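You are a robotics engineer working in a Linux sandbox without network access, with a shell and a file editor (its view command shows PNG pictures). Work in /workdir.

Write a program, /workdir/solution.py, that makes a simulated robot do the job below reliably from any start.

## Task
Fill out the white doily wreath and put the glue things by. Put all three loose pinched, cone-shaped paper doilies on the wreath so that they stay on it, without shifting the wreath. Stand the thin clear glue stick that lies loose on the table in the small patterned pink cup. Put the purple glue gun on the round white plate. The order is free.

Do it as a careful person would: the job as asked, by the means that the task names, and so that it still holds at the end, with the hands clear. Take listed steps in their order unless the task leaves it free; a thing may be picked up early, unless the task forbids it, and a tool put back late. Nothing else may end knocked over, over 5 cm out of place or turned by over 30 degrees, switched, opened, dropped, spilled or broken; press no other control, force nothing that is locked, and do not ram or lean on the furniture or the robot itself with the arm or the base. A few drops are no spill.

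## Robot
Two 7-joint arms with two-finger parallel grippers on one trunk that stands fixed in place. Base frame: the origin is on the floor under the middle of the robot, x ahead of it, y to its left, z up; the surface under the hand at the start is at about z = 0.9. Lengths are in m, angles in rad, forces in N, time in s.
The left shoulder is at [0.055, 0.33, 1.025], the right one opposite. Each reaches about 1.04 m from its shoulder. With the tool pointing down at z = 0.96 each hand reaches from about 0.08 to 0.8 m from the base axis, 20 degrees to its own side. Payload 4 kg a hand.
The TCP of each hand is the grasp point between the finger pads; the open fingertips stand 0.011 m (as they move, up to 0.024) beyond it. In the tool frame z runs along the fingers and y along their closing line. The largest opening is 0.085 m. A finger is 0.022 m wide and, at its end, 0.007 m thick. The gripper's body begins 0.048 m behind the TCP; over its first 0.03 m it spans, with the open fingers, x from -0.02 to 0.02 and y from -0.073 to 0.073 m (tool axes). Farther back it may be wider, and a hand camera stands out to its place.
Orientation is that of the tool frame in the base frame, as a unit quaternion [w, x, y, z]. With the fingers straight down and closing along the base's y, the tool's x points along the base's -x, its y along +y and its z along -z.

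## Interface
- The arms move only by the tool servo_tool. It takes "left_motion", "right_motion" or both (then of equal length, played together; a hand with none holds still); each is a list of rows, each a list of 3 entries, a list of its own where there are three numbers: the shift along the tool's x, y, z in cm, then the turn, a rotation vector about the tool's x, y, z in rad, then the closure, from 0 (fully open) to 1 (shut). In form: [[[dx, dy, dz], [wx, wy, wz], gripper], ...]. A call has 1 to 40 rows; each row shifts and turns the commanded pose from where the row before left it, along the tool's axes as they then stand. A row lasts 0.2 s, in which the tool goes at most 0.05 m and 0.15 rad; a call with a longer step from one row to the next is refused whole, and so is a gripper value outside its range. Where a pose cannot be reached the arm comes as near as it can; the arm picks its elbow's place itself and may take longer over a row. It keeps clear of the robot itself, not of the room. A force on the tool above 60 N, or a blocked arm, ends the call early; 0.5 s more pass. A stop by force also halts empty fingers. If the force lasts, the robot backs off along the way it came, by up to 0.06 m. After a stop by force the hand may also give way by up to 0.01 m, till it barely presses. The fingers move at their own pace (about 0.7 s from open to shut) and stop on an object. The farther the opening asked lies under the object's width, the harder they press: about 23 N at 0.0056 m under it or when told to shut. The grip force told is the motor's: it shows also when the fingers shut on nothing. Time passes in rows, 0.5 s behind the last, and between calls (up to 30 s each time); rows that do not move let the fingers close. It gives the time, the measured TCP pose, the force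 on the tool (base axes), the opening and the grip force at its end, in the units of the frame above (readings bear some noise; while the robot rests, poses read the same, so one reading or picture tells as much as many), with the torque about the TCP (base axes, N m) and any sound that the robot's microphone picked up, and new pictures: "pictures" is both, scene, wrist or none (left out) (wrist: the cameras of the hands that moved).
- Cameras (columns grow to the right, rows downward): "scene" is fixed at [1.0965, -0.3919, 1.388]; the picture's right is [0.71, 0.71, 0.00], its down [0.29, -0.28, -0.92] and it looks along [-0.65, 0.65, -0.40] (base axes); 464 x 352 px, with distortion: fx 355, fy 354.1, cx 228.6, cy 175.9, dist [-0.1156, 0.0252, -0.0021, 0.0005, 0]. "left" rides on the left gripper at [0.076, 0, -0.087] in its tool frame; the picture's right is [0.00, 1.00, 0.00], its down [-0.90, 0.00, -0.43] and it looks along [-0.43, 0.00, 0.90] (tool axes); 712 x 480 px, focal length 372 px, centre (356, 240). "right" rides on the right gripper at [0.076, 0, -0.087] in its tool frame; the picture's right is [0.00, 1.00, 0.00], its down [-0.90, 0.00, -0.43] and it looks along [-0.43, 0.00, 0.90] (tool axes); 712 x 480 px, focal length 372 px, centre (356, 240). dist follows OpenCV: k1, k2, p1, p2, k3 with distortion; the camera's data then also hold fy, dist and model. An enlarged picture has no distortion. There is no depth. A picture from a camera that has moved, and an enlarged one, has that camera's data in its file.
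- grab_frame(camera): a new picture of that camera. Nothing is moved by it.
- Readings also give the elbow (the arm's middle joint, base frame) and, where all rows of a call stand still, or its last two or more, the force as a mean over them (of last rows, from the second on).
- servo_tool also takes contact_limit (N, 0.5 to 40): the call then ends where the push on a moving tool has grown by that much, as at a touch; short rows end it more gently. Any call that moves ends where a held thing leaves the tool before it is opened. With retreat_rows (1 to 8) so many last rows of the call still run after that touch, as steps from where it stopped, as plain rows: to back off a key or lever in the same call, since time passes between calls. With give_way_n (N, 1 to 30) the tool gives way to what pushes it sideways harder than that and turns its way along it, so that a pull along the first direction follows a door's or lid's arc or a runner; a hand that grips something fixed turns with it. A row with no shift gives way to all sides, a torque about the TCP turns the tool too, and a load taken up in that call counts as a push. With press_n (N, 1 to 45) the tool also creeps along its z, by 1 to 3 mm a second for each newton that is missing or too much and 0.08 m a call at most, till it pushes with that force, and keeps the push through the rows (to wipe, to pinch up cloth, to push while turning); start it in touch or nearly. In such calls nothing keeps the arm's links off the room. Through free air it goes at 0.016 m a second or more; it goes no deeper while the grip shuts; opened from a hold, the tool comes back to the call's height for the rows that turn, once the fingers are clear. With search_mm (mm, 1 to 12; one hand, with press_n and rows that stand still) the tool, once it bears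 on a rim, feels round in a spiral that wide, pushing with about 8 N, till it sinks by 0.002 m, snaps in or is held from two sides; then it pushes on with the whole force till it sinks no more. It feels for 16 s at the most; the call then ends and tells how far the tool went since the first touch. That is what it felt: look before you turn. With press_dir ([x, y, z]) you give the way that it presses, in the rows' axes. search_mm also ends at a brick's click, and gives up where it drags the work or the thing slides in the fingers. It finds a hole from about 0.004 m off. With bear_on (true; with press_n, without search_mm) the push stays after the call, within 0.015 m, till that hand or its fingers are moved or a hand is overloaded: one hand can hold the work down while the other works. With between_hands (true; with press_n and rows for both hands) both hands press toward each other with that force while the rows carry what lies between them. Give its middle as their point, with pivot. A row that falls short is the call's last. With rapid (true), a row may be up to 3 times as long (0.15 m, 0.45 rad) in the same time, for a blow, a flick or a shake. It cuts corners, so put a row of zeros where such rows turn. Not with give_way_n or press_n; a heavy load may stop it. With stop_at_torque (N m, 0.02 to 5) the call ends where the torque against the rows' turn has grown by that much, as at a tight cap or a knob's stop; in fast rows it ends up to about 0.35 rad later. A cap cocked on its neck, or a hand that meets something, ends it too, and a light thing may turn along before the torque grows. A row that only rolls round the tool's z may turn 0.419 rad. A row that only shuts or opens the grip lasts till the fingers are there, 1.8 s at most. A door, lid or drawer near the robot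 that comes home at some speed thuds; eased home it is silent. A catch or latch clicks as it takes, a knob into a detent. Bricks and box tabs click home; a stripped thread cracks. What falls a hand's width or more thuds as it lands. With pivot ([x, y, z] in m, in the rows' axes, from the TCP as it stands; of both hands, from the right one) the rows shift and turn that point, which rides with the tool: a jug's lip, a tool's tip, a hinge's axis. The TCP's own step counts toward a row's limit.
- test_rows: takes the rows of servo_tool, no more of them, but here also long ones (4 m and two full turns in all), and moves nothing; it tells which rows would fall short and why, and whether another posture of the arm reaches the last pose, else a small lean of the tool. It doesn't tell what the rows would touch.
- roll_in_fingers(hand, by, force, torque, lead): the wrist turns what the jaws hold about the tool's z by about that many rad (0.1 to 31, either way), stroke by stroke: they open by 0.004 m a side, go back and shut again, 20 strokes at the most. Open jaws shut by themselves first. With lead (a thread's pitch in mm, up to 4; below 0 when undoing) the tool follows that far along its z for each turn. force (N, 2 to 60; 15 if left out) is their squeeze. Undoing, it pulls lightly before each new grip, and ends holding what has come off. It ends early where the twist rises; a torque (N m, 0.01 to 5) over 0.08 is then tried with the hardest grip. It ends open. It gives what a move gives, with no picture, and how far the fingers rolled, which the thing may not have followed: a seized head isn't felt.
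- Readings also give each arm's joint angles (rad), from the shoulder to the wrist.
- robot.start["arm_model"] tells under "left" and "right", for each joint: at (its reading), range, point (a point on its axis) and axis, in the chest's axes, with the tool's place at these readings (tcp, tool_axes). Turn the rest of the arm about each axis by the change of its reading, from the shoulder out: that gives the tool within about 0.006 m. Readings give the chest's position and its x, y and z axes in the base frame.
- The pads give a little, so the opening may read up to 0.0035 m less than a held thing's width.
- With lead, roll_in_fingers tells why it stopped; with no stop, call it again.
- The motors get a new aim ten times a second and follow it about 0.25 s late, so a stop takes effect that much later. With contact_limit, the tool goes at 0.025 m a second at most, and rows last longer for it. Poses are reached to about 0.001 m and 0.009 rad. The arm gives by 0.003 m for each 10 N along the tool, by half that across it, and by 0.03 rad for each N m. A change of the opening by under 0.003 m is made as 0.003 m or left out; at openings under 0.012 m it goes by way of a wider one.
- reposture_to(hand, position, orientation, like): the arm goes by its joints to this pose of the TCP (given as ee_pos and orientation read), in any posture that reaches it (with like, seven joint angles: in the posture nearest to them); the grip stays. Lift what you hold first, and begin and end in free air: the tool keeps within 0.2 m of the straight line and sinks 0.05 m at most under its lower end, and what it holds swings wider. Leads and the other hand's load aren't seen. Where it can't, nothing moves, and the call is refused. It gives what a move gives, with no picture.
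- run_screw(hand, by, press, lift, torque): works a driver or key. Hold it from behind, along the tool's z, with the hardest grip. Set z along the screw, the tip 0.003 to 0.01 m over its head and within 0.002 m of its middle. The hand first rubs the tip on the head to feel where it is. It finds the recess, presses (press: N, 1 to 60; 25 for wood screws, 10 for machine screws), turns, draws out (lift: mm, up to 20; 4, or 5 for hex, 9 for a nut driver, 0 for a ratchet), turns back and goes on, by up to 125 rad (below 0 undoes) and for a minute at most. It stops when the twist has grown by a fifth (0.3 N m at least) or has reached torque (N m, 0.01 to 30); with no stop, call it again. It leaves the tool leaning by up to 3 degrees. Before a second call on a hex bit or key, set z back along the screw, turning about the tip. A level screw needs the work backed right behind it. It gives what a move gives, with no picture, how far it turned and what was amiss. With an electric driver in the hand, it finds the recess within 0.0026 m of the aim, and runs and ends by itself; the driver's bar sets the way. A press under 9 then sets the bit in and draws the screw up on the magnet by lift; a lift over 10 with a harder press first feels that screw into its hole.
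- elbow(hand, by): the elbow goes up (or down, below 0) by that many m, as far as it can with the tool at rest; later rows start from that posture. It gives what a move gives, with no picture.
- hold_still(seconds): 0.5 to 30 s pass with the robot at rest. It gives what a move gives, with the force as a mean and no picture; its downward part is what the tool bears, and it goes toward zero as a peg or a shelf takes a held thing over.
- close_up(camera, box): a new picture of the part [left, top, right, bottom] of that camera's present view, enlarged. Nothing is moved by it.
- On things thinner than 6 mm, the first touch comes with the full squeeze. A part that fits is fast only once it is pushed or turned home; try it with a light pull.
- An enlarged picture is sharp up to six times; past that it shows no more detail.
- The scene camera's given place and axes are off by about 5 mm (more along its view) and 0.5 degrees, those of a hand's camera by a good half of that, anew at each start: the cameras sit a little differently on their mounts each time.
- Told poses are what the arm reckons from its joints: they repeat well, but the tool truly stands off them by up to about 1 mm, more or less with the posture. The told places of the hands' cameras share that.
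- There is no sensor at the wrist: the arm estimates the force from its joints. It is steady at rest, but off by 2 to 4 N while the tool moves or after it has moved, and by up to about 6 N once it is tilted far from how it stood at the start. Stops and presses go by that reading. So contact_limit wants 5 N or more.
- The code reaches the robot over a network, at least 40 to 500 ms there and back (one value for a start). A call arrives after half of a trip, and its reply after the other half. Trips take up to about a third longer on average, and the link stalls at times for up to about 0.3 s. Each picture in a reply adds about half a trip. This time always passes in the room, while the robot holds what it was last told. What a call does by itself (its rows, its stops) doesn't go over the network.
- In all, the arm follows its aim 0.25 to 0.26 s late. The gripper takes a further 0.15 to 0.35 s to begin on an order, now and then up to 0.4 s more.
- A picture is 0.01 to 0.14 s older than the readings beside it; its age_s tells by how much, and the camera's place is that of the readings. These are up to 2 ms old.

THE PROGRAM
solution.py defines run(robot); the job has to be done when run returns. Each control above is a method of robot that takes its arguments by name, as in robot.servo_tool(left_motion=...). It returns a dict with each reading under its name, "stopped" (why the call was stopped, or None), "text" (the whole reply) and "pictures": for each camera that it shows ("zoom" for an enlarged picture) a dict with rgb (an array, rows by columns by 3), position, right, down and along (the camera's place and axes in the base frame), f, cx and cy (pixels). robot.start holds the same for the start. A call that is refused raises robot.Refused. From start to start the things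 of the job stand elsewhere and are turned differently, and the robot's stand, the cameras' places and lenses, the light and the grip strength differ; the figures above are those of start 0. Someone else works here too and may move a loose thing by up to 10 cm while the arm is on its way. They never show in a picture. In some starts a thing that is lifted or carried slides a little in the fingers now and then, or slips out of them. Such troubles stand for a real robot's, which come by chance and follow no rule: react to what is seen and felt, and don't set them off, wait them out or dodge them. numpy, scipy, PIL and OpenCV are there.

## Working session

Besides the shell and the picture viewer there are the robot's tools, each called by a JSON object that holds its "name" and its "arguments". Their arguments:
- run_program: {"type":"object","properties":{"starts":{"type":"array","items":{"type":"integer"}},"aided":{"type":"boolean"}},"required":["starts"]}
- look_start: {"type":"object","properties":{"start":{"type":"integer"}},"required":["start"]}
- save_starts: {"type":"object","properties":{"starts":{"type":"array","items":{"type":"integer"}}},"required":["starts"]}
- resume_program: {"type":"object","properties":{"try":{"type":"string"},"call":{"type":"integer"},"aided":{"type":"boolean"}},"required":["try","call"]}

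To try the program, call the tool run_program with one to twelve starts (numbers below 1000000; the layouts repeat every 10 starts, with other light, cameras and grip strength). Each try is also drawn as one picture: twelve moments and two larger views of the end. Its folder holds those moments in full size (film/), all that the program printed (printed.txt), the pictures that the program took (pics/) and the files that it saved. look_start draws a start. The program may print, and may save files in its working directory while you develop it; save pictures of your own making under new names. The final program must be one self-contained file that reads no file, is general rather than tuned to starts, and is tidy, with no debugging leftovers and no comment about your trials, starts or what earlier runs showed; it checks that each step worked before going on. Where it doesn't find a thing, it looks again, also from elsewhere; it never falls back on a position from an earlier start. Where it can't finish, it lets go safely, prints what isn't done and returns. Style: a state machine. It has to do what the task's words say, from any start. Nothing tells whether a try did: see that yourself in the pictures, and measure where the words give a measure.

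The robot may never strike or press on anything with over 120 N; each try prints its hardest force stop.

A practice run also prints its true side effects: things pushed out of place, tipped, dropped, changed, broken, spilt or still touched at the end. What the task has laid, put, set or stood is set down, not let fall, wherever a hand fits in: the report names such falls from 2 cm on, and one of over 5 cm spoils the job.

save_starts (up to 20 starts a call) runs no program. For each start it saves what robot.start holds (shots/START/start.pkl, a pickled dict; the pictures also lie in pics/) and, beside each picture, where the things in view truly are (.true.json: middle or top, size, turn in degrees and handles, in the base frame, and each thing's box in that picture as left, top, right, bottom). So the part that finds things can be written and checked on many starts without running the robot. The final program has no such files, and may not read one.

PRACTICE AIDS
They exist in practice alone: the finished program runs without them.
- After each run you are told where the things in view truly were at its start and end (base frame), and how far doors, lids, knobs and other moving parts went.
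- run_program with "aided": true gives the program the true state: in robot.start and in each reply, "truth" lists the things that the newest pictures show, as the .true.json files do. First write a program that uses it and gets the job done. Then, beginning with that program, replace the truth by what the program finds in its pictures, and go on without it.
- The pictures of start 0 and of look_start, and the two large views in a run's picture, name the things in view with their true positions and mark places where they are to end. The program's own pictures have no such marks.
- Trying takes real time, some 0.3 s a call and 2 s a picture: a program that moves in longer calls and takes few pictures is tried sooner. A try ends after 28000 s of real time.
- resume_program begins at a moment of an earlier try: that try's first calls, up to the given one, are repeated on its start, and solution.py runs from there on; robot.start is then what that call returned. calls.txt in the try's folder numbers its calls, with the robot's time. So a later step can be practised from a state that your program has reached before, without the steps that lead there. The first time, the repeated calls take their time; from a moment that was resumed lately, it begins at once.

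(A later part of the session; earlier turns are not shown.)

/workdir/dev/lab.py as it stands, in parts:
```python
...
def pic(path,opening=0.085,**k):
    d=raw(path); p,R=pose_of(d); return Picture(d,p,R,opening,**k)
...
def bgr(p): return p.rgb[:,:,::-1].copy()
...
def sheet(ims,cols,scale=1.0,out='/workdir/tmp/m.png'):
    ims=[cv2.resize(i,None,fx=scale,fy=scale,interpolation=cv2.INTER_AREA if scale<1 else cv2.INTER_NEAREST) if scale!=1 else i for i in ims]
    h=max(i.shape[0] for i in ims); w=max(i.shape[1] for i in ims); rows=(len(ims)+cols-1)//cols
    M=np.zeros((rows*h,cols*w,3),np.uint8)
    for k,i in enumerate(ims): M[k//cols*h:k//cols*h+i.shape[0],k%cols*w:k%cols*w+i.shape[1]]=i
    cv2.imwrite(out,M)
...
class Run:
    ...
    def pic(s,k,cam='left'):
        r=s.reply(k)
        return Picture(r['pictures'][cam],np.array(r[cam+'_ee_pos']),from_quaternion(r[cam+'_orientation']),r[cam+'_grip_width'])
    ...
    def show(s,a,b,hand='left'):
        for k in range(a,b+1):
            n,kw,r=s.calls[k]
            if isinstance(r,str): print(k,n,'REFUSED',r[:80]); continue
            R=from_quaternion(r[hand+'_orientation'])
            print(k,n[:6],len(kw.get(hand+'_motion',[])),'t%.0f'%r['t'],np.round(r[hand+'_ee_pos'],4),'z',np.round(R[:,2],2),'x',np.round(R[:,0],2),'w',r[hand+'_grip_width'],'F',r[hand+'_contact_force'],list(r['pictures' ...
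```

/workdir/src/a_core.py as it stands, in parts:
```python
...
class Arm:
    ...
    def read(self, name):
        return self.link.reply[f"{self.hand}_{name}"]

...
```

```bash
cd /workdir && cat src/d_plan.py
```

```text
# ---------------------------------------------------------------- what is known of the table

def filled_ring(centre, inner, outer, height):
    x, y = np.mgrid[-outer:outer:0.003, -outer:outer:0.003].reshape(2, -1)
    keep = (np.hypot(x, y) >= inner) & (np.hypot(x, y) <= outer)
    return at_height(centre, TABLE + height) + np.column_stack([x, y, 0 * x])[keep]


def line(a, b, gap=0.01):
    return np.linspace(a, b, int(np.linalg.norm(b - a) / gap) + 2)


class Relief:
    """The heights of the things on the table, widened by a margin."""
    CELL, CORNER, SHAPE = 0.003, np.array([-0.3, -0.9]), np.array([540, 600])

    def __init__(self, points, margin=0.006):
        points = points[points[:, 2] > TABLE + 0.011]
        self.grid = np.zeros(self.SHAPE, np.float32)
        np.maximum.at(self.grid, self.index(points), points[:, 2])
        self.grid = cv2.dilate(self.grid, disc(round(margin / self.CELL)))

    def index(self, points):
        cells = np.clip(((points[..., :2] - self.CORNER) / self.CELL).astype(int), 0, self.SHAPE - 1)
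        return cells[..., 0], cells[..., 1]

    def under(self, points):
        return self.grid[self.index(points)]

    def clashes(self, points):
        return int((points[..., 2] < self.under(points) + 0.004).sum())

    def sunk(self, points):
        """How far the points would have to rise to clear the things and the table."""
        return float((np.maximum(self.under(points), TABLE) - points[:, 2]).max())

    def clear_along(self, poses, body):
        """Whether points that ride with the tool pass all things on the way through the poses."""
        return not any(self.clashes(p + body @ R.T) for p, R in between(poses, 0.006, 0.08))


class World:
    """The newest sightings of the things, and points on all that stands on the table."""

    def __init__(self):
        self.sightings = {name: [] for name in ("wreath", "plate", "cup", "stick", "gun", "doily")}
        self.cloud = np.empty((0, 3))
        self.bare_wreath = None

    def place(self, name):
        return self.sightings[name][0].centre if self.sightings[name] else None

    def absorb(self, scan):
        """Take in a scan, and tell what it shows by name."""
        self.cloud = thin_out(np.vstack([self.cloud[scan.not_seen_through(self.cloud)],
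                                         thin_out(scan.points, 0.003, 2)]), 0.003)
        picture = scan.references[0]
        found = {"wreath": find_wreath(scan), "plate": find_plate(picture), "cup": find_cup(picture),
                 "stick": find_stick(picture), "gun": find_gun(scan)}
        found = {name: [thing] if thing and in_work_area(thing.centre) else [] for name, thing in found.items()}
        self.sightings.update({name: things for name, things in found.items() if things})
        found["doily"] = find_doilies(scan, self.explains(scan.points))
        self.sightings["doily"] = found["doily"] + [
            old for old in self.sightings["doily"]
            if not picture.sample(picture.wood, old.centre)
            and all(apart(old.centre, new.centre) > 0.06 for new in found["doily"])]
        return found

    def explains(self, points):
        """Which of the points belong to the wreath, the plate or the cup."""
        known = np.zeros(len(points), bool)
        if self.sightings["wreath"]:
            wreath = self.place("wreath")
            known = apart(points, wreath) < WREATH_RADIUS
            if self.bare_wreath is not None:
                known &= Relief(wreath + self.bare_wreath, margin=0.015).under(points) > 0
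        for name, radius, top in (("plate", PLATE_RADIUS, PLATE_HEIGHT), ("cup", CUP_RADIUS + 0.005, STICK_LENGTH)):
            if self.sightings[name]:
                known |= (apart(points, self.place(name)) < radius + 0.005) & (points[:, 2] < TABLE + top + 0.008)
        return known

    def doilies_on_wreath(self, scan):
        """The middles of the large lumps that have come onto the wreath since the first close look at it."""
        wreath, points = self.place("wreath"), thin_out(scan.points, 0.003, 2)
        points = points[apart(points, wreath) < WREATH_RADIUS]
        if self.bare_wreath is None:
            self.bare_wreath = np.vstack([points, filled_ring(wreath, *RING_SHAPE),
                                          filled_ring(wreath, 0, RING_RADIUS, 0.02)]) - wreath
        before = Relief(wreath + self.bare_wreath, margin=0.009).under(points)
        new, lumps = points[(before > 0) & (points[:, 2] > np.maximum(before + 0.008, TABLE + 0.05))], []
        while len(new):
            crowd = cKDTree(new[:, :2]).query_ball_point(new[:, :2], 0.04, return_length=True)
            if DEBUG: print('   on wreath', len(new), crowd.max(), new[crowd.argmax()] - wreath)
            if crowd.max() < 90:
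                break
            lumps.append(new[apart(new, new[crowd.argmax()]) < 0.06].mean(0))
            new = new[apart(new, lumps[-1]) > 0.085]
        return lumps

    def forget(self, name, place):
        self.sightings[name] = [thing for thing in self.sightings[name] if apart(thing.centre, place) > 0.01]

    def relief(self, without=None, margin=0.006):
        """Plain white things give few points, so their shapes are filled in.  without: points to leave out."""
        cloud = self.cloud
        if without is not None:
            cloud = cloud[cKDTree(without[:, :2]).query(cloud[:, :2])[0] > 0.015]
        shapes = {"plate": (0, PLATE_RADIUS, PLATE_HEIGHT), "cup": (0, CUP_RADIUS + 0.004, CUP_HEIGHT + 0.002),
                  "wreath": RING_SHAPE}
        return Relief(np.vstack([cloud] + [filled_ring(self.place(name), *shape)
                                           for name, shape in shapes.items() if self.sightings[name]]), margin)


# ---------------------------------------------------------------- planning grasps

def slanted_grasp(model, relief, centre, along):
    """The easiest grasp at an end of the lying stick, leant so that it can then be stood up; or None."""
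    grasps = []
    for outward in (along, -along):
        R = leaning_frame(bearing(outward), SLANT)
        p = centre - (STICK_LENGTH / 2 - STICK_BUTT) * outward - R @ PAD_CORNER
        ease = model.ease((p, R), (p + 0.12 * UP, R))
        if ease > 0.15 and not relief.clashes(p + hand_points(STICK_OPENING) @ R.T):
            grasps.append((ease, p, R))
    ends = centre + np.outer([-1, 1], along) * STICK_LENGTH / 2
    if not grasps or relief.clashes(line(*ends, 0.004)):
        return None
    return max(grasps, key=lambda grasp: grasp[0])


def turning_grasps(model, relief, roomy, stick):
    """Grasps from above on the lying stick as (position, frame, opening), those with most room first."""
    grasps = []
    for forward, lean in product((stick.along, -stick.along), np.radians([0, 22, -22])):
        R = leaning_frame(bearing(forward), lean)
        p = stick.centre - R @ [-HALF_PAD * np.sign(lean), 0, FINGERTIP]
        if model.ease((p, R), (p + 0.12 * UP, R)) < 0.1:
            continue
        for opening, offset in product((STICK_OPENING, 0.021), np.linspace(-0.044, 0.044, 12)):
            hand = p + offset * forward + hand_points(opening) @ R.T
            cost = (10 * relief.clashes(hand) + 0.3 * roomy.clashes(hand) + abs(offset) / 0.04
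                    + 3 * abs(lean) + 40 * (opening < STICK_OPENING))
            grasps.append((cost, p + offset * forward, R, opening))
    return [grasp[1:] for grasp in sorted(grasps, key=lambda grasp: grasp[0])]


def plan_turning(model, world, stick, picture):
    """A grasp, its opening, and the poses that slide and turn the stick to where a slanted grasp fits."""
    relief, roomy = world.relief(), world.relief(margin=0.015)
    body, shut = line(*np.outer([-0.5, 0.5], STICK_LENGTH * stick.along), 0.004), hand_points(0.008)
    room = filled_ring(np.zeros(3), 0, STICK_LENGTH / 2, 0)[::7] * [1, 1, 0]
    shifts = []
    for shift in sorted(np.mgrid[-0.15:0.151:0.015, -0.15:0.151:0.015, 0:1].reshape(3, -1).T, key=np.linalg.norm):
        centre = stick.centre + shift
        on_table = picture.share(picture.top, centre + circle(STICK_LENGTH / 2 + 0.025)) or 0
        if on_table > 0.9 and not roomy.clashes(centre + room):
            rubs = [relief.clashes(point + body) for point in line(stick.centre, centre, 0.005)]
            if np.diff(rubs).max() <= 0:
                shifts.append(shift)
    for p, R, opening in turning_grasps(model, relief, roomy, stick)[:16]:
        for shift in shifts[:40]:
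            way = [(p, R), (p + shift, R)]
            rubs = [roomy.clashes(point + shut @ R.T) for point in line(p, p + shift, 0.006)]
            if max(rubs) > rubs[0] or rubs[-1] > 0:
                continue
            turns = []
            for angle in np.radians(np.arange(-90, 91, 15)):
                spin = rotation(angle * UP)
                end = stick.centre + shift + spin @ (p - stick.centre), spin @ R
                later = slanted_grasp(model, roomy, stick.centre + shift, spin @ stick.along)
                ease = min(later[0], model.ease(end), 0.3) - 0.01 * abs(angle) if later else 0
                if ease > 0.2 and roomy.clear_along([way[1], end], hand_points(STICK_OPENING)):
                    turns.append((ease, end))
            if turns:
                return way + [max(turns, key=lambda turn: turn[0])[1]], opening
    raise Setback("there is no room to turn the stick")


def lowered_into(relief, cup, R, tip):
    """The place of the TCP with the stick's tip (from the TCP) just over the cup's floor and the fingers clear."""
    p = cup + (CUP_FLOOR + 0.004) * UP - tip
    return p + max(relief.sunk(p + hand_points(0.022) @ R.T) + 0.003, 0) * UP


def plan_standing(model, relief, cup, grip, along, sides):
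    """The easiest pose in which the held stick stands in the cup, and the bearing of its camera side."""
    tip, best = grip + (STICK_LENGTH - STICK_BUTT) * along, (0.03, None)
    for tilt, side in product(np.radians([0, 8, -8]), sides):
        R = leaning_frame(side, tilt - np.arctan2(along[0], along[2]))
        p = lowered_into(relief, cup, R, R @ tip)
        ease = model.ease((p, R), (p + OVER_CUP, R)) - 2 * abs(tilt)
        if ease > best[0] and (p + R @ tip)[2] < TABLE + CUP_FLOOR + 0.017:
            best = ease, (p, R, side)
    if best[1] is None:
        raise Setback("the stick cannot be stood in the cup as it is held")
    return best[1]


def side_view(model, target, side):
    """The easiest pose from which a camera sees the plane through target with that bearing."""
    poses = []
    for angle in np.radians([90, -90, 70, -70, 110, -110]):
        for lean in np.radians([-20, -10]):
            R = leaning_frame(side + angle, lean)
            p = target - R @ (CAMERA + 0.37 * CAMERA_AXIS)
            poses.append((min(model.ease((p, R)), 0.2) + 0.1 * abs(np.sin(angle)) - 0.1 * lean, p, R))
    return max(poses, key=lambda pose: pose[0])[1:]


def pinches(doily):
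    """Ways to take the doily's upper edge between the pads, best first, as (position, frame, opening)."""
    points = doily.points
    points = points[cKDTree(points).query_ball_point(points, 0.007, return_length=True) > 7]
    top = points[:, 2].max()
    crest = points[(points[:, 2] > Relief(points).under(points) - 0.005) & (points[:, 2] > 0.45 * TABLE + 0.55 * top)]
    seeds = thin_out(crest, 0.011)
    points = points[points[:, 2] > seeds[:, 2].min() - BITE - 0.012].astype(np.float32)
    offsets = points - seeds[:, None].astype(np.float32)
    tilts, ranked = np.radians([0, 15, -15, 30, -30, 45, -45]), []
    for azimuth, roll, lean in product(np.radians(np.arange(0, 180, 15)), tilts[:5], tilts):
        R = leaning_frame(azimuth, lean) @ rotation([roll, 0, 0])
        x, y, z = np.moveaxis(offsets @ R.astype(np.float32), -1, 0)
        strip = np.abs(x) < HALF_PAD + 0.002
        edge = np.where(strip & (np.abs(y) < 0.012), z, 0).min(1)
        for opening, cost in ((0.042, 0), (0.08, 4)):
            floor = TABLE + 0.004 + HALF_PAD * abs(R[2, 0]) + (opening / 2 + 0.008) * abs(R[2, 1])
            tip = np.minimum(edge + BITE, (floor - seeds[:, 2]) / R[2, 2])
            between = strip & (z < tip[:, None]) & (np.abs(y) < opening / 2 + 0.014)
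            count = np.maximum(between.sum(1), 1)
            mean = lambda a: (a * between).sum(1) / count
            middle = mean(y)
            off = np.abs(y - middle[:, None])
            in_the_way = (strip & (z < tip[:, None] + 0.003) & (off > opening / 2 - 0.006)
                          & (off < opening / 2 + 0.014)).sum(1)
            p = seeds + np.outer(middle, R[:, 1]) + np.outer(tip - FINGERTIP, R[:, 2])
            score = (3 * np.minimum(count / 110, 1) - np.sqrt(mean(off ** 2)) / 0.002 - np.abs(mean(x)) / 0.003
                     - 0.4 * in_the_way - (edge + BITE - tip) / 0.006 - apart(p, doily.centre) / 0.025
                     - (top - p[:, 2]) / 0.015 - 2.5 * (roll ** 2 + lean ** 2) - cost)
            ranked += [(score[k], p[k], R, opening) for k in np.argsort(-score)[:3]]
    ranked.sort(key=lambda pinch: -pinch[0])
    for score, p, R, opening in ranked[:700]:
        if DEBUG: doily.score = score
        yield p, R, opening
        yield p, R * [-1, -1, 1], opening


def wreath_spots(relief, wreath, taken, source):
    """Places just outside the ring for the next doily, best first: well supported, and leaving room for the rest."""
    spots = wreath + circle(LAYING_RADIUS)
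    footprint = filled_ring(np.zeros(3), 0, 0.05, 0)
    level = np.clip((relief.under(spots[:, None] + footprint) - TABLE - 0.04) / 0.05, 0, 1).mean(1)
    worth = level - 0.3 * apart(spots, source)
    free = [k for k in np.argsort(-worth) if all(apart(spots[k], other) > SPACING for other in taken)]
    roomy = [group for group in combinations(free, max(DOILIES - len(taken), 1))
             if all(apart(spots[a], spots[b]) > SPACING for a, b in combinations(group, 2))]
    group = max(roomy, key=lambda group: worth[list(group)].sum(), default=[])
    if DEBUG: print('   worth', np.round(worth, 2), [int(g) for g in group])
    return spots[sorted(group, key=lambda k: -apart(spots[k], source)) + free[:8]]


def plan_doily(model, relief, doily, spots):
    """A pinch, its opening, and the pose in which the doily so held rests on one of the spots; or None."""
    for p, R, opening in pinches(doily):
        paper, hand = (doily.points - p) @ R, hand_points(opening) @ R.T
        crushed = sum(((paper > lo - 0.003) & (paper < hi + 0.003)).all(1).sum() for lo, hi in hand_boxes(opening))
        if (crushed > 6 or relief.clashes(p + hand)
                or model.ease((p, R), (p - STANDOFF * R[:, 2], R), (p + 0.12 * UP, R)) < 0.12):
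            continue
        for spot, angle in product(spots, np.radians([0, 25, -25, 50, -50, 80, -80])):
            spin = rotation(angle * UP)
            laid = spot + (doily.points - doily.centre) @ spin.T
            lift = np.clip(np.percentile(relief.under(laid) - laid[:, 2], 92), 0.065, 0.105)
            p1, R1 = spot + spin @ (p - doily.centre) + lift * UP, spin @ R
            if (not relief.clashes(p1 + hand @ spin.T - 0.008 * UP)
                    and model.ease((p1, R1), (p1 - 0.08 * R1[:, 2], R1)) > 0.12):
                if DEBUG: doily.spot = spot
                return (p, R), opening, (p1, R1)
    return None


def gun_grasps(gun):
    """Grasps from above across a part of the body with even sides and no trigger by it, best first."""
    chart = Chart(at_height(gun.centre, gun.top - 0.015), 0.11, 0.001)
    bodies = [ndimage.binary_fill_holes(shrunk(grown(picture.purple, 5), 5)) for picture in gun.pictures]
    rows, ranked = np.arange(chart.n)[:, None], []
    for angle in np.radians(np.arange(0, 180, 3)):
        turned = chart.turned(angle)
        body = np.mean([turned.lay(*pair) for pair in zip(gun.pictures, bodies)], 0) > 0.6
        other = np.min([turned.lay(picture, picture.pale) for picture in gun.pictures], 0) > 0.5
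        low, high = body.argmax(0), chart.n - 1 - body[::-1].argmax(0)
        beside = (other & ~grown(body, 3) & (rows > low - 15) & (rows < high + 15)).sum(0)
        for column in range(12, chart.n - 12, 3):
            pad = slice(column - 12, column + 13)
            width = (high[pad].max() - low[pad].min()) * chart.cell
            if width < 0.055:
                middle = (low[pad] + high[pad]) / 2
                p = turned.points((high[pad].max() + low[pad].min()) / 2, column)
                cost = (apart(p, gun.centre) / 0.01 + middle.std() / 0.5 + (high[pad] - low[pad]).std() / 3
                        + width / 0.005 + min(beside[pad].sum() / 15, 8))
                ranked.append((cost, at_height(p, max(gun.top - 0.018, TABLE + FINGERTIP + 0.002)), angle, width))
    for _, p, angle, width in sorted(ranked, key=lambda grasp: grasp[0])[:150]:
        for opening in (min(width + 0.034, MAX_OPENING), width + 0.018):
            yield p, [leaning_frame(side, 0.0) for side in (angle, angle + np.pi)], opening


def plan_gun(model, relief, gun, plate):
    """A grasp, and the pose in which the gun so held rests on the middle of the plate."""
    for p, frames, opening in gun_grasps(gun):
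        hand = hand_points(opening)
        for angle, R in product(np.radians([0, 25, -25, 50, -50]), frames):
            spin = rotation(angle * UP)
            p1, R1 = plate + spin @ (p - gun.centre) + PLATE_FLOOR * UP, spin @ R
            if (not relief.clashes(p + 0.018 * UP * (p[2] < TABLE + 0.04) + hand @ R.T)
                    and model.ease((p, R), (p + 0.1 * UP, R), (p1, R1), (p1 + 0.1 * UP, R1)) > 0.15):
                return (p, R), opening, (p1, R1)
    raise Setback("no grasp on the gun is in reach")
```

```bash
cd /workdir && cat src/e_job.py
```

```text
# ---------------------------------------------------------------- the job

class Job:
    """The state machine.  Each state is a method that returns the next one.

    Every chore runs look -> pick -> put -> look, and only a look can declare it done.
    """
    CHORES = {"stick": "the glue stick is not in the cup",
              "doilies": "not all doilies are on the wreath",
              "gun": "the glue gun is not on the plate"}
    ROUNDS = {"stick": 10, "doilies": 14, "gun": 7, "inspection": 3}
    STATIONS = [(0.27, 0.17), (0.65, 0.17), (0.33, -0.05), (0.62, -0.05), (0.3, 0.4), (0.8, 0.1)]
    VIEWS = {"wreath": (0.58, 3), "plate": (0.4, 3), "cup": (0.32, 3), "stick": (0.3, 3),
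             "gun": (0.3, 3), "doily": (0.29, 6)}  # distance, number of pictures

    def __init__(self, robot):
        link = SimpleNamespace(robot=robot, reply=robot.start)
        self.arm, self.helper = Arm(link, "left"), Arm(link, "right")
        self.world = World()
        self.done, self.rounds = set(), Counter()
        self.chore = self.plan = self.held = self.last_scan = None
        self.passed_over = 0

    def run(self):
        state = self.survey
        while state:
            if DEBUG: self.log(state.__name__)
            try:
                state = state()
            except Exception as trouble:
                print(f"{state.__name__}: {trouble}")
                if DEBUG: isinstance(trouble, Setback) or print(traceback.format_exc())
                self.rounds[self.chore] += 3 * isinstance(trouble, Missing)
                state = {self.recover: self.finish, self.finish: None}.get(state, self.recover)

    def log(self, text):
        print(f"[{self.arm.link.reply['t']:.0f}] {text}", np.round(self.arm.position, 3), self.arm.width)

    # -- moving

    def park_helper(self):
        helper = self.helper
        pose = np.array([0.36, -0.42, TABLE + 0.32]), leaning_frame(np.radians(30), np.radians(25))
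        if not (helper.is_at(*pose) or helper.reposture(*pose)):
            helper.move((at_height(helper.position, TABLE + 0.36), helper.frame))
            helper.move(*helper.swing(pose))

    def move(self, *poses, **options):
        arrived = self.arm.move(*poses, **options)
        self.check_grip()
        if not arrived:
            raise Setback(self.arm.stopped or "the hand fell short of its pose")

    def touch_down(self, p, R):
        """Move gently, and stop where the hand or its load meets something."""
        self.arm.move((p, R), step=0.003, contact_limit=5)
        self.check_grip()

    def travel(self, p, R, clearance=0.02, step=0.04, turn=0.13, **options):
        """Go over the things on the way, no higher than the hand and its load need."""
        held = self.held
        body = np.vstack([hand_points(0.03), held.body]) if held else hand_points(MAX_OPENING)
        relief = self.world.relief(without=held.points if held else None, margin=0.018)
        way = between([self.arm.pose, *self.arm.swing((p, R))], 0.8 * step, turn)
        heights = upper_hull([q[2] + max(relief.sunk(q + body @ frame.T) + clearance, 0) for q, frame in way])
        self.move(*[(at_height(q, z), frame) for (q, frame), z in zip(way, heights)], (p, R),
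                  step=step, turn=turn, **options)

    def check_grip(self):
        if self.held and self.arm.width < 0.4 * self.held.width:
            self.held = None
            raise Setback("it slipped out of the fingers")

    def take(self, points, least, most):
        """Shut the fingers on the thing at these points, whose width lies between least and most."""
        self.arm.grip(0)
        if not least <= self.arm.width <= most:
            raise Setback(f"the fingers shut to {self.arm.width:.4f} m")
        p, R = self.arm.pose
        self.held = SimpleNamespace(width=self.arm.width, points=points, body=(points - p) @ R, home=(p, R))

    def let_go(self, opening, back=0.07):
        """Open the fingers and draw them straight back."""
        self.held = None
        self.arm.grip(opening)
        self.move((self.arm.position - back * self.arm.frame[:, 2], self.arm.frame), step=0.015)

    # -- looking

    def scan(self, target, distance, count=3):
        """Take pictures from a small circle over target; tell what they show."""
        p, R = self.arm.viewpoint(at_height(target, TABLE), distance)
        p[2] += max(self.world.relief(margin=0.05).sunk(p + hand_points(MAX_OPENING) @ R.T) + 0.02, 0)
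        self.arm.set_opening(MAX_OPENING)
        pictures = []
        for aside in circle(0.04 if count > 3 else 0.023, count):
            if pictures:
                self.move((p + aside, R), picture=True)
            else:
                self.travel(p + aside, R, picture=True)
            pictures.append(self.arm.picture())
        self.last_scan = Scan(pictures)
        return self.world.absorb(self.last_scan)

    def look_at(self, name, choice=0, search=True):
        """A close look at a thing.  Where it is not at its last place, search the table, or give None."""
        stations, sightings = list(self.STATIONS) * search, self.world.sightings
        for _ in range(14):
            if sightings[name]:
                places = sorted((thing.centre for thing in sightings[name]),
                                key=lambda place: apart(place, self.arm.model.shoulder))
                aim = places[choice % len(places)]
                self.world.forget(name, aim)
                for thing in self.scan(aim, *self.VIEWS[name])[name]:
                    if apart(thing.centre, aim) < 0.025:
                        return thing
            elif stations:
                stations.sort(key=lambda station: apart(station, self.arm.position))
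                self.scan(stations.pop(0), 0.48)
        if search:
            raise Missing(f"the {name} is nowhere to be seen")
        return None

    def confirm(self, mask, points, tolerance):
        """Make sure that a thing has not been moved since it was looked at."""
        picture = self.arm.picture()
        if not picture.still_shows(mask(picture), points, tolerance):
            raise Setback("a thing is no longer where it was seen")

    # -- states: the frame

    def survey(self):
        self.park_helper()
        self.arm.reposture(*self.arm.viewpoint(at_height(self.STATIONS[1], TABLE), 0.48))
        self.scan(self.STATIONS[1], 0.48)
        self.scan(self.STATIONS[0], 0.48)
        return self.choose

    def choose(self):
        for self.chore, state in (("stick", self.look_at_stick), ("doilies", self.look_at_doilies),
                                  ("gun", self.look_at_gun), ("inspection", self.inspect)):
            if self.chore not in self.done and self.rounds[self.chore] < self.ROUNDS[self.chore]:
                self.rounds[self.chore] += 1
                return state
        return self.finish

    def inspect(self):
        """Look over the whole table once more, and take up again what has not held."""
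        near, far = (self.scan(station, 0.48) for station in self.STATIONS[:2])
        gun, plate = self.world.place("gun"), self.world.place("plate")
        doubts = {"stick": near["stick"] or not near["cup"], "doilies": near["doily"] or far["doily"],
                  "gun": gun is None or plate is None or apart(gun, plate) > 0.06}
        reopened = {chore for chore in self.done if doubts[chore] and self.rounds["inspection"] < 3}
        self.done = self.done - reopened if reopened else self.done | {"inspection"}
        return self.choose

    def recover(self):
        """Put back what is held, open the fingers, and bring the hand up into free air."""
        arm = self.arm
        if self.held:
            p, R = self.held.home
            try:
                if apart(arm.position, p) > 0.01:
                    self.travel(p + 0.02 * UP, R, step=0.025)
                self.touch_down(p, R)
            except Setback:
                if self.held:
                    arm.move((at_height(arm.position, p[2]), arm.frame), step=0.003, contact_limit=5)
            self.held = None
        if arm.closure == 1:
            arm.grip(self.plan.opening)
        if arm.position[2] < TABLE + 0.2:
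            back = arm.position - 0.04 * arm.frame[:, 2]
            arm.move((back, arm.frame), (at_height(back, max(back[2], TABLE + 0.2)), arm.frame), step=0.02)
        self.park_helper()
        home = arm.viewpoint(at_height(self.STATIONS[0], TABLE), 0.48)
        arm.move(*arm.swing(home))
        arm.reposture(*home)
        return self.choose

    def finish(self):
        undone = [text for chore, text in self.CHORES.items() if chore not in self.done]
        print("Not done: " + "; ".join(undone) + "." if undone else "All done.")
        if self.arm.position[2] < TABLE + 0.25:
            self.arm.grip(0.06)
            self.arm.move((at_height(self.arm.position, TABLE + 0.25), self.arm.frame), step=0.02)

    # -- states: the glue stick

    def look_at_stick(self):
        cup = self.look_at("cup").centre
        if sum(holds_stick(picture, cup) for picture in self.last_scan.pictures) >= 2:
            self.done.add("stick")
            return self.choose
        stick = self.look_at("stick")
        points = line(*(stick.centre + STICK_RADIUS * UP + np.outer([-0.047, 0.047], stick.along)), 0.003)
        grasp = slanted_grasp(self.arm.model, self.world.relief(), stick.centre, stick.along)
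        if grasp:
            self.plan = SimpleNamespace(grasp=grasp[1:], opening=STICK_OPENING, points=points, cup=cup)
            return self.lift_stick
        way, opening = plan_turning(self.arm.model, self.world, stick, self.last_scan.references[0])
        self.plan = SimpleNamespace(grasp=way[0], opening=opening, points=points, way=way, stick=stick)
        return self.turn_stick

    def take_stick(self):
        """Feel for the table with the fingers round the stick, and shut them just clear of it."""
        p, R = self.plan.grasp
        pale = lambda picture: picture.valid & (picture.paleness > 0.35)
        self.arm.set_opening(self.plan.opening)
        self.travel(p + 0.04 * UP, R, picture=True)
        self.confirm(pale, self.plan.points, 0.008)
        self.arm.move((p + 0.012 * UP, R), step=0.005, contact_limit=8)
        if not self.arm.stopped:
            self.touch_down(p - 0.012 * UP, R)
        if abs(self.arm.position[2] - p[2]) > 0.008:
            raise Setback("the fingers did not meet the table by the stick")
        self.move((self.arm.position + 0.001 * UP, R), picture=True)
        self.confirm(pale, self.plan.points, 0.008)
        self.take(self.plan.points, 0.004, 0.011)

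    def turn_stick(self):
        """Slide and turn the stick on the table, so that it can be taken at a slant."""
        self.take_stick()
        z, ((p0, R0), _, (p1, R1)) = self.arm.position[2], self.plan.way
        self.move(*[(at_height(p, z + 0.003), R) for p, R in self.plan.way], step=0.012, turn=0.1)
        self.move((at_height(p1, z + 0.001), R1))
        self.held = None
        self.arm.grip(0.016)
        self.let_go(STICK_OPENING, back=0.04)
        self.plan.stick.centre = p1 + R1 @ R0.T @ (self.plan.stick.centre - p0)
        return self.choose

    def lift_stick(self):
        plan = self.plan
        plan.grip = PAD_CORNER + STICK_RADIUS * plan.grasp[1].T @ UP
        plan.relief = self.world.relief(without=plan.cup + circle(0.015), margin=0.003)
        p, R, plan.side = plan_standing(self.arm.model, plan.relief, plan.cup, plan.grip,
                                        np.array([np.sin(SLANT), 0, np.cos(SLANT)]), np.radians(np.arange(0, 360, 10)))
        self.take_stick()
        self.move((self.arm.position + 0.03 * UP, self.arm.frame), step=0.01)
        self.travel(p + OVER_CUP, R, clearance=0.025, step=0.025, turn=0.1)
        return self.stand_stick

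    def stand_stick(self):
        """See from the side how the stick sits in the fingers, line it up with the cup, and lower it."""
        plan, arm, helper = self.plan, self.arm, self.helper
        helper.move(*helper.swing(side_view(helper.model, plan.cup + 0.12 * UP, plan.side)), picture=True)
        for _ in range(4):
            picture = helper.picture()
            self.check_grip()
            cup, seen = find_cup(picture, plan.cup), find_held_stick(picture, *arm.pose, plan.grip)
            if seen is None or cup is None or apart(cup.centre, plan.cup) > 0.015:
                raise Setback("the stick or the cup is not where it should be")
            grip, along = (plan.grip + seen[0]) / 2, seen[1]
            butt, tip = (arm.position + arm.frame @ (grip + length * along)
                         for length in (0, STICK_LENGTH - STICK_BUTT))
            if apart(tip, plan.cup) < 0.006 and apart(butt, plan.cup) < 0.018:
                break
            p, R, _ = plan_standing(arm.model, plan.relief, plan.cup, grip, along,
                                    plan.side + np.radians([0, 10, -10, 20, -20]))
            self.move((p + OVER_CUP, R), step=0.01, turn=0.06)
        else:
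            raise Setback("the stick does not line up with the cup")
        p, R = lowered_into(plan.relief, plan.cup, arm.frame, tip - arm.position), arm.frame
        self.move((at_height(p, arm.position[2]), R))
        arm.move((p, R), step=0.005, contact_limit=5)
        self.check_grip()
        if arm.position[2] > p[2] + 0.02:
            raise Setback("the stick did not go into the cup")
        self.let_go(0.022)
        self.move((arm.position + 0.07 * UP, R))
        self.park_helper()
        return self.choose

    # -- states: the doilies

    def look_at_doilies(self):
        wreath = self.look_at("wreath").centre
        laid = self.world.doilies_on_wreath(self.last_scan)
        doily = self.look_at("doily", choice=self.passed_over, search=len(laid) < DOILIES)
        if doily is None:
            self.done.add("doilies")
            return self.choose
        relief = self.world.relief(without=doily.points)
        plan = plan_doily(self.arm.model, relief, doily, wreath_spots(relief, wreath, laid, doily.centre))
        if plan is None:
            self.passed_over += 1
            raise Setback("no pinch on the doily is in reach")
        grasp, opening, laying = plan
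        if DEBUG: print('   plan', doily.centre, grasp[0], grasp[1][:, 1], grasp[1][:, 2], opening, 'score %.1f' % doily.score, 'az %.0f' % np.degrees(bearing(doily.spot - wreath)), 'lift %.3f' % (laying[0][2] - grasp[0][2]))
        self.plan = SimpleNamespace(grasp=grasp, opening=opening, laying=laying, doily=doily, wreath=wreath)
        return self.pick_doily

    def pick_doily(self):
        (p, R), doily = self.plan.grasp, self.plan.doily
        self.arm.set_opening(self.plan.opening)
        self.travel(p - STANDOFF * R[:, 2], R, picture=True)
        self.confirm(lambda picture: picture.thing, doily.points, 0.006)
        self.move((p, R), step=0.012, picture=True)
        self.confirm(lambda picture: picture.thing, doily.points, 0.006)
        self.take(doily.points, 0.0006, 0.03)
        self.move((p + 0.02 * UP, R), step=0.01)
        return self.lay_doily

    def lay_doily(self):
        p, R = self.plan.laying
        self.travel(p + 0.025 * UP, R, step=0.022, turn=0.1, picture=True)
        skirt = self.world.bare_wreath[apart(self.world.bare_wreath, [0, 0]) > RING_RADIUS]
        self.confirm(lambda picture: picture.thing, self.plan.wreath + skirt, 0.012)
        self.touch_down(p, R)
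        self.let_go(max(0.034, self.plan.opening - 0.01))
        self.world.forget("doily", self.plan.doily.centre)
        return self.choose

    # -- states: the glue gun

    def look_at_gun(self):
        plate = self.look_at("plate").centre
        gun = self.look_at("gun")
        if np.percentile(apart(gun.outline, plate), 98) < PLATE_RADIUS - 0.008:
            self.done.add("gun")
            return self.choose
        points = np.vstack([gun.points, gun.outline * [1, 1, 0] + TABLE * UP])
        grasp, opening, setting = plan_gun(self.arm.model, self.world.relief(without=points), gun, plate)
        self.plan = SimpleNamespace(grasp=grasp, opening=opening, setting=setting, gun=gun, points=points, plate=plate)
        return self.pick_gun

    def pick_gun(self):
        (p, R), gun = self.plan.grasp, self.plan.gun
        self.arm.set_opening(self.plan.opening)
        self.travel(p + 0.065 * UP, R, picture=True)
        self.confirm(lambda picture: picture.purple, gun.points, 0.008)
        self.arm.move((p, R), step=0.005, contact_limit=6, picture=True)
        if self.arm.position[2] > p[2] + 0.012:
            raise Setback("a finger met something above the gun")
        self.confirm(lambda picture: picture.purple, gun.points, 0.008)
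        self.take(self.plan.points, 0.012, 0.06)
        return self.set_gun_down

    def set_gun_down(self):
        p, R = self.plan.setting
        self.travel(p + 0.032 * UP, R, clearance=0.018, step=0.02, turn=0.08, picture=True)
        plate = find_plate(self.arm.picture(), self.plan.plate)
        if plate and apart(plate.centre, self.plan.plate) > 0.012:
            p = p + plate.centre - self.plan.plate
            self.world.sightings["plate"] = [plate]
            self.move((p + 0.032 * UP, R), step=0.015)
        self.touch_down(p - 0.014 * UP, R)
        self.let_go(self.plan.opening)
        self.plan.gun.centre = self.world.place("plate")
        return self.choose


def run(robot):
    Job(robot).run()
```

```bash
cd /workdir && cat dev/lab.py dev/brief.sh dev/hooks.py dev/build.py; ls runs/010_start5; cat runs/010_start5/log.txt | grep -v '^\(lump\|stick\|heap\|ring\|plate\|gun\)' | head -120
```

```text
"""offline helpers: exec the sources into one namespace"""
import glob, json, sys, time, os
import numpy as np, cv2
np.set_printoptions(precision=4, suppress=True, linewidth=170)
sys.path.insert(0,'/workdir/dev')
for _f in sorted(glob.glob('/workdir/src/*.py')):
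    exec(compile(open(_f).read(), _f, 'exec'))
from vis import cmap, plot3
def raw(path):
    d=json.load(open(path+'.json')); d['rgb']=cv2.imread(path+'.png')[:,:,::-1].copy(); return d
def pose_of(d):
    right,down,along=(np.array(d[k]) for k in ('right','down','along'))
    x=-0.903*down-0.43*along; z=-0.43*down+0.903*along
    u,_,v=np.linalg.svd(np.column_stack([x,right,z])); R=u@v
    return np.array(d['position'])-R@CAMERA,R
def pic(path,opening=0.085,**k):
    d=raw(path); p,R=pose_of(d); return Picture(d,p,R,opening,**k)
def pics(run,nums,opening=0.085,cam='left'):
    return [pic(f'/workdir/runs/{run}/pics/{n:03d}_{cam}',opening) for n in nums]
def bgr(p): return p.rgb[:,:,::-1].copy()
def grey(a): return cv2.cvtColor(np.clip(np.asarray(a,np.float32)*255,0,255).astype(np.uint8),cv2.COLOR_GRAY2BGR)
def sheet(ims,cols,scale=1.0,out='/workdir/tmp/m.png'):
    ims=[cv2.resize(i,None,fx=scale,fy=scale,interpolation=cv2.INTER_AREA if scale<1 else cv2.INTER_NEAREST) if scale!=1 else i for i in ims]
    h=max(i.shape[0] for i in ims); w=max(i.shape[1] for i in ims); rows=(len(ims)+cols-1)//cols
    M=np.zeros((rows*h,cols*w,3),np.uint8)
    for k,i in enumerate(ims): M[k//cols*h:k//cols*h+i.shape[0],k%cols*w:k%cols*w+i.shape[1]]=i
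    cv2.imwrite(out,M)
def classes(p):
    im=np.zeros(p.rgb.shape,np.uint8); im[p.wood]=(40,110,160); im[p.pale]=(220,220,220); im[p.pink]=(120,120,255); im[p.purple]=(200,0,160); return im
import pickle
class Run:
    def __init__(s,name):
        s.dir=f'/workdir/runs/{name}'; s.calls=pickle.load(open(s.dir+'/calls.pkl','rb'))
        s.files={}; last={}
        for k,(n,kw,r) in enumerate(s.calls):
            if isinstance(r,dict):
                if 'left_orientation' in r: last=r
                else: s.calls[k]=(n,kw,{**last,'stopped':None,**r})
        for f in glob.glob(s.dir+'/pics/*.json'):
            if f.endswith('true.json'): continue
            d=json.load(open(f)); s.files.setdefault((os.path.basename(f)[4:-5],tuple(np.round(d['position'],4))),[]).append(f[:-5])
    def file(s,k,cam='left'):
        d=s.calls[k][2]['pictures'][cam]
        c=sorted(s.files[(cam,tuple(np.round(d['position'],4)))],key=lambda f:abs(int(os.path.basename(f)[:3])-k-1))
        return c[0]
    def reply(s,k):
        r=dict(s.calls[k][2]); r['pictures']={c:dict(d,rgb=cv2.imread(s.file(k,c)+'.png')[:,:,::-1].copy()) for c,d in r['pictures'].items()}
        return r
    def pic(s,k,cam='left'):
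        r=s.reply(k)
        return Picture(r['pictures'][cam],np.array(r[cam+'_ee_pos']),from_quaternion(r[cam+'_orientation']),r[cam+'_grip_width'])
    def scan(s,*ks): return Scan([s.pic(k) for k in ks])
    def show(s,a,b,hand='left'):
        for k in range(a,b+1):
            n,kw,r=s.calls[k]
            if isinstance(r,str): print(k,n,'REFUSED',r[:80]); continue
            R=from_quaternion(r[hand+'_orientation'])
            print(k,n[:6],len(kw.get(hand+'_motion',[])),'t%.0f'%r['t'],np.round(r[hand+'_ee_pos'],4),'z',np.round(R[:,2],2),'x',np.round(R[:,0],2),'w',r[hand+'_grip_width'],'F',r[hand+'_contact_force'],list(r['pictures']),(r.get('stopped') or '')[:40], r.get('sound') or r.get('sounds') or '')
#!/bin/sh
# short log of a run
grep -vE '^(heap|ring|plate|cup|stick|gun|lump|   worth)' /workdir/runs/$1/log.txt | grep -v ' choose ' | cut -c1-${2:-190}


# development wrapper: prints go to log.txt, replies are recorded for offline replay
import builtins, pickle, traceback, time as _time
_lines = []
def print(*a, **k):
    _lines.append(' '.join(str(x) for x in a))
class _Rec:
    def __init__(self, robot):
        self._r, self.start, self.Refused, self.calls, self.truth = robot, robot.start, robot.Refused, [], {}
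        self.calls.append(('start', {}, self._slim(robot.start)))
    def _slim(self, r):
        out = {k: v for k, v in r.items() if k != 'pictures'}
        out['pictures'] = {c: {k: v for k, v in d.items() if k != 'rgb'} for c, d in (r.get('pictures') or {}).items()}
        return out
    def __getattr__(self, name):
        def call(**k):
            try:
                r = getattr(self._r, name)(**k)
            except self.Refused as e:
                self.calls.append((name, k, str(e))); print('   REFUSED', name, str(e)[:200]); raise
            self.calls.append((name, k, self._slim(r)))
            if r.get('stopped'): print('   call', len(self.calls) - 1, 'stopped:', r['stopped'][:110])
            return r
        return call
_log = Job.log
def _log2(self, text):
    _log(self, f"#{len(self.arm.link.robot.calls) - 1} {text}")
    if text == 'choose' and (self.arm.link.reply['t'] > 520 or sum(not l.startswith(('[', ' ', 'stick ', 'cup ', 'plate ', 'gun ', 'heap', 'ring', 'lump', 'held')) for l in _lines) > 4): raise TimeoutError('dev cap')
Job.log = _log2
def run(robot):
    rec = _Rec(robot)
    try:
        Job(rec).run()
    except Exception:
        print(traceback.format_exc())
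    finally:
        open('log.txt', 'w').write('\n'.join(_lines) + '\n')
        pickle.dump(rec.calls, open('calls.pkl', 'wb'))
        for l in _lines:
            if not l.startswith(('[', ' ', 'stick ', 'cup ', 'plate ', 'gun ', 'heap', 'ring', 'lump', 'held')): builtins.print(l[:1500])
        builtins.print('t', rec.calls[-1][2]['t'] if isinstance(rec.calls[-1][2], dict) else '', 'cpu', round(_time.process_time()))
import glob,sys,re
s=''.join(open(f).read() for f in sorted(glob.glob('/workdir/src/*.py')))
if 'final' in sys.argv:
    s=re.sub(r'^ *if DEBUG:.*\n','',s,flags=re.M).replace('DEBUG = False\n','')
    s=re.sub(r'    def log\(self, text\):\n.*\n\n','',s)
    assert 'DEBUG' not in s
else:
    s=s.replace('DEBUG = False','DEBUG = True\nnp.set_printoptions(precision=3, suppress=True, linewidth=200)')
    s+=open('/workdir/dev/hooks.py').read()
compile(s,'solution.py','exec')
open('/workdir/solution.py','w').write(s); print(len(s.splitlines()),'lines')
calls.pkl
calls.txt
film
film.png
log.txt
pics
printed.txt
solution.py
[0] #0 survey [0.402 0.366 1.184] 0.0852
cup [ 0.481 -0.001  0.969] 0.092042475938797 False 0.0
cup [0.311 0.091 0.969] 0.40265804529190063 True 0.19444444444444445
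[23] #8 choose [0.223 0.179 1.236] 0.0852
[23] #8 look_at_stick [0.223 0.179 1.236] 0.0852
cup [0.311 0.09  0.969] 0.42645442485809326 True 0.0
   bar in cup 0.050806794
   bar in cup 0.018914077
   bar in cup 0.05589311
cup [0.31  0.092 0.969] 0.35293325781822205 False 0.5555555555555556
[34] #14 turn_stick [0.238 0.226 1.096] 0.0852
   still 1.0
   call 17 stopped: stopped in row 6 (left hand): the force on the tool changed by as much as was asked; the commanded pose now li
   still 1.0
[57] #24 choose [0.319 0.254 0.965] 0.03
[57] #24 look_at_stick [0.319 0.254 0.965] 0.03
cup [0.31  0.09  0.969] 0.41497179865837097 True 0.0
   bar in cup 0.04589201
   bar in cup 0.016985575
   bar in cup 0.050906375
cup [0.31  0.092 0.969] 0.3608357608318329 False 0.5972222222222222
[69] #30 lift_stick [0.266 0.25  1.096] 0.0847
   still 1.0
   call 33 stopped: stopped in row 7 (left hand): the force on the tool changed by as much as was asked; the commanded pose now li
   still 1.0
[95] #38 stand_stick [0.321 0.108 1.098] 0.0067
cup [0.31  0.087 0.969] 0.30139628052711487 False 0.6944444444444444
held (np.float32(2.6554804), array([-0.016, -0.   ,  0.029]), array([0.719, 0.   , 0.695])) 46.0
stand_stick: the stick or the cup is not where it should be
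[100] #39 recover [0.321 0.108 1.098] 0.0067
[128] #46 choose [0.234 0.199 1.237] 0.03
[128] #46 look_at_stick [0.234 0.199 1.237] 0.03
cup [0.311 0.09  0.969] 0.41593220829963684 True 0.0
   bar in cup 0.05831624
   bar in cup 0.020262424
   bar in cup 0.054792088
cup [0.31  0.092 0.969] 0.35845670104026794 False 0.5416666666666666
[139] #52 lift_stick [0.261 0.249 1.096] 0.0852
   still 1.0
   call 55 stopped: stopped in row 6 (left hand): the force on the tool changed by as much as was asked; the commanded pose now li
   still 1.0
[165] #60 stand_stick [0.319 0.111 1.098] 0.0067
cup [0.31  0.087 0.969] 0.3068411350250244 False 0.6111111111111112
held (np.float32(3.7613547), array([-0.014, -0.   ,  0.031]), array([0.866, 0.   , 0.5  ])) 59.99999999999999
stand_stick: the stick or the cup is not where it should be
[171] #61 recover [0.319 0.11  1.099] 0.0067
   call 63 stopped: stopped in row 5 (left hand): the force on the tool changed by as much as was asked; the commanded pose now li
[195] #68 choose [0.234 0.198 1.236] 0.03
[195] #68 look_at_stick [0.234 0.198 1.236] 0.03
cup [0.311 0.09  0.969] 0.42673295736312866 True 0.0
   bar in cup 0.051182006
   bar in cup 0.018121364
   bar in cup 0.050696105
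cup [0.31  0.092 0.969] 0.36268576979637146 False 0.5555555555555556
[206] #74 lift_stick [0.262 0.249 1.096] 0.0852
   still 1.0
   call 77 stopped: stopped in row 7 (left hand): the force on the tool changed by as much as was asked; the commanded pose now li
   still 1.0
[232] #82 stand_stick [0.321 0.109 1.099] 0.0067
cup [0.311 0.087 0.969] 0.30270054936408997 False 0.6944444444444444
held (np.float32(3.8328342), array([-0.012, -0.   ,  0.025]), array([0.656, 0.   , 0.755])) 41.0
stand_stick: the stick or the cup is not where it should be
[237] #83 recover [0.321 0.109 1.1  ] 0.0067
[263] #90 choose [0.234 0.199 1.236] 0.03
[263] #90 look_at_stick [0.234 0.199 1.236] 0.03
cup [0.311 0.089 0.969] 0.4218539595603943 True 0.0
   bar in cup 0.050943784
   bar in cup 0.017854655
   bar in cup 0.051617265
cup [0.31  0.091 0.969] 0.3638259470462799 False 0.6111111111111112
[274] #96 lift_stick [0.248 0.241 1.097] 0.0852
   still 1.0
   call 99 stopped: stopped in row 7 (left hand): the force on the tool changed by as much as was asked; the commanded pose now li
   still 1.0
[299] #104 stand_stick [0.318 0.109 1.098] 0.0067
cup [0.31  0.087 0.969] 0.3061787486076355 False 0.6527777777777778
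held (np.float32(3.61205), array([-0.007,  0.   ,  0.02 ]), array([0.766, 0.   , 0.643])) 50.0
stand_stick: the stick or the cup is not where it should be
[305] #105 recover [0.318 0.109 1.097] 0.0067
[330] #112 choose [0.234 0.198 1.236] 0.03
[330] #112 look_at_stick [0.234 0.198 1.236] 0.03
cup [0.31  0.09  0.969] 0.42869293689727783 True 0.0
   bar in cup 0.05294996
   bar in cup 0.020403866
   bar in cup 0.053493496
cup [0.31  0.092 0.969] 0.3587024211883545 False 0.5555555555555556
[342] #118 lift_stick [0.26  0.252 1.096] 0.0852
   still 1.0
   call 121 stopped: stopped in row 7 (left hand): the force on the tool changed by as much as was asked; the commanded pose now li
   still 1.0
[368] #126 stand_stick [0.321 0.107 1.098] 0.0067
cup [0.31  0.086 0.969] 0.3092593848705292 False 0.7361111111111112
held (np.float32(2.7251685), array([-0.016,  0.   ,  0.029]), array([0.719, 0.   , 0.695])) 46.0
stand_stick: the stick or the cup is not where it should be
[373] #127 recover [0.321 0.107 1.098] 0.0067
[399] #134 choose [0.234 0.198 1.237] 0.03
Traceback (most recent call last):
  File "solution.py", line 1464, in run
    Job(rec).run()
    ~~~~~~~~~~~~^^
  File "solution.py", line 1102, in run
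    if DEBUG: self.log(state.__name__)
              ~~~~~~~~^^^^^^^^^^^^^^^^
  File "solution.py", line 1459, in _log2
    if text == 'choose' and (self.arm.link.reply['t'] > 520 or sum(not l.startswith(('[', ' ', 'stick ', 'cup ', 'plate ', 'gun ', 'heap', 'ring', 'lump', 'held')) for l in _lines) > 4): raise TimeoutError('dev cap')
                                                                                                                                                                                           ^^^^^^^^^^^^^^^^^^^^^^^^^^^^^
TimeoutError: dev cap
```

```bash
cd /workdir && rm -f tmp/m.png && cat > tmp/v1.py <<'E'
exec(open('/workdir/dev/lab.py').read())
r=Run('010_start5')
r.show(38,39,'right')
ims=[]
for k in (39,61):
    p=r.pic(k,'right'); ims.append(bgr(p))
sheet(ims,2)
E
python3 tmp/v1.py
```

```text
38 servo_ 0 t95 [ 0.3599 -0.4201  1.2197] z [ 0.37  0.21 -0.91] x [0.78 0.46 0.42] w 0.0852 F [-1.1, -0.7, 1.2] []  
39 servo_ 23 t100 [0.161  0.0901 1.224 ] z [ 0.3  -0.08 -0.95] x [-0.91  0.28 -0.31] w 0.0852 F [-1.0, -0.2, 1.9] ['right']  
```

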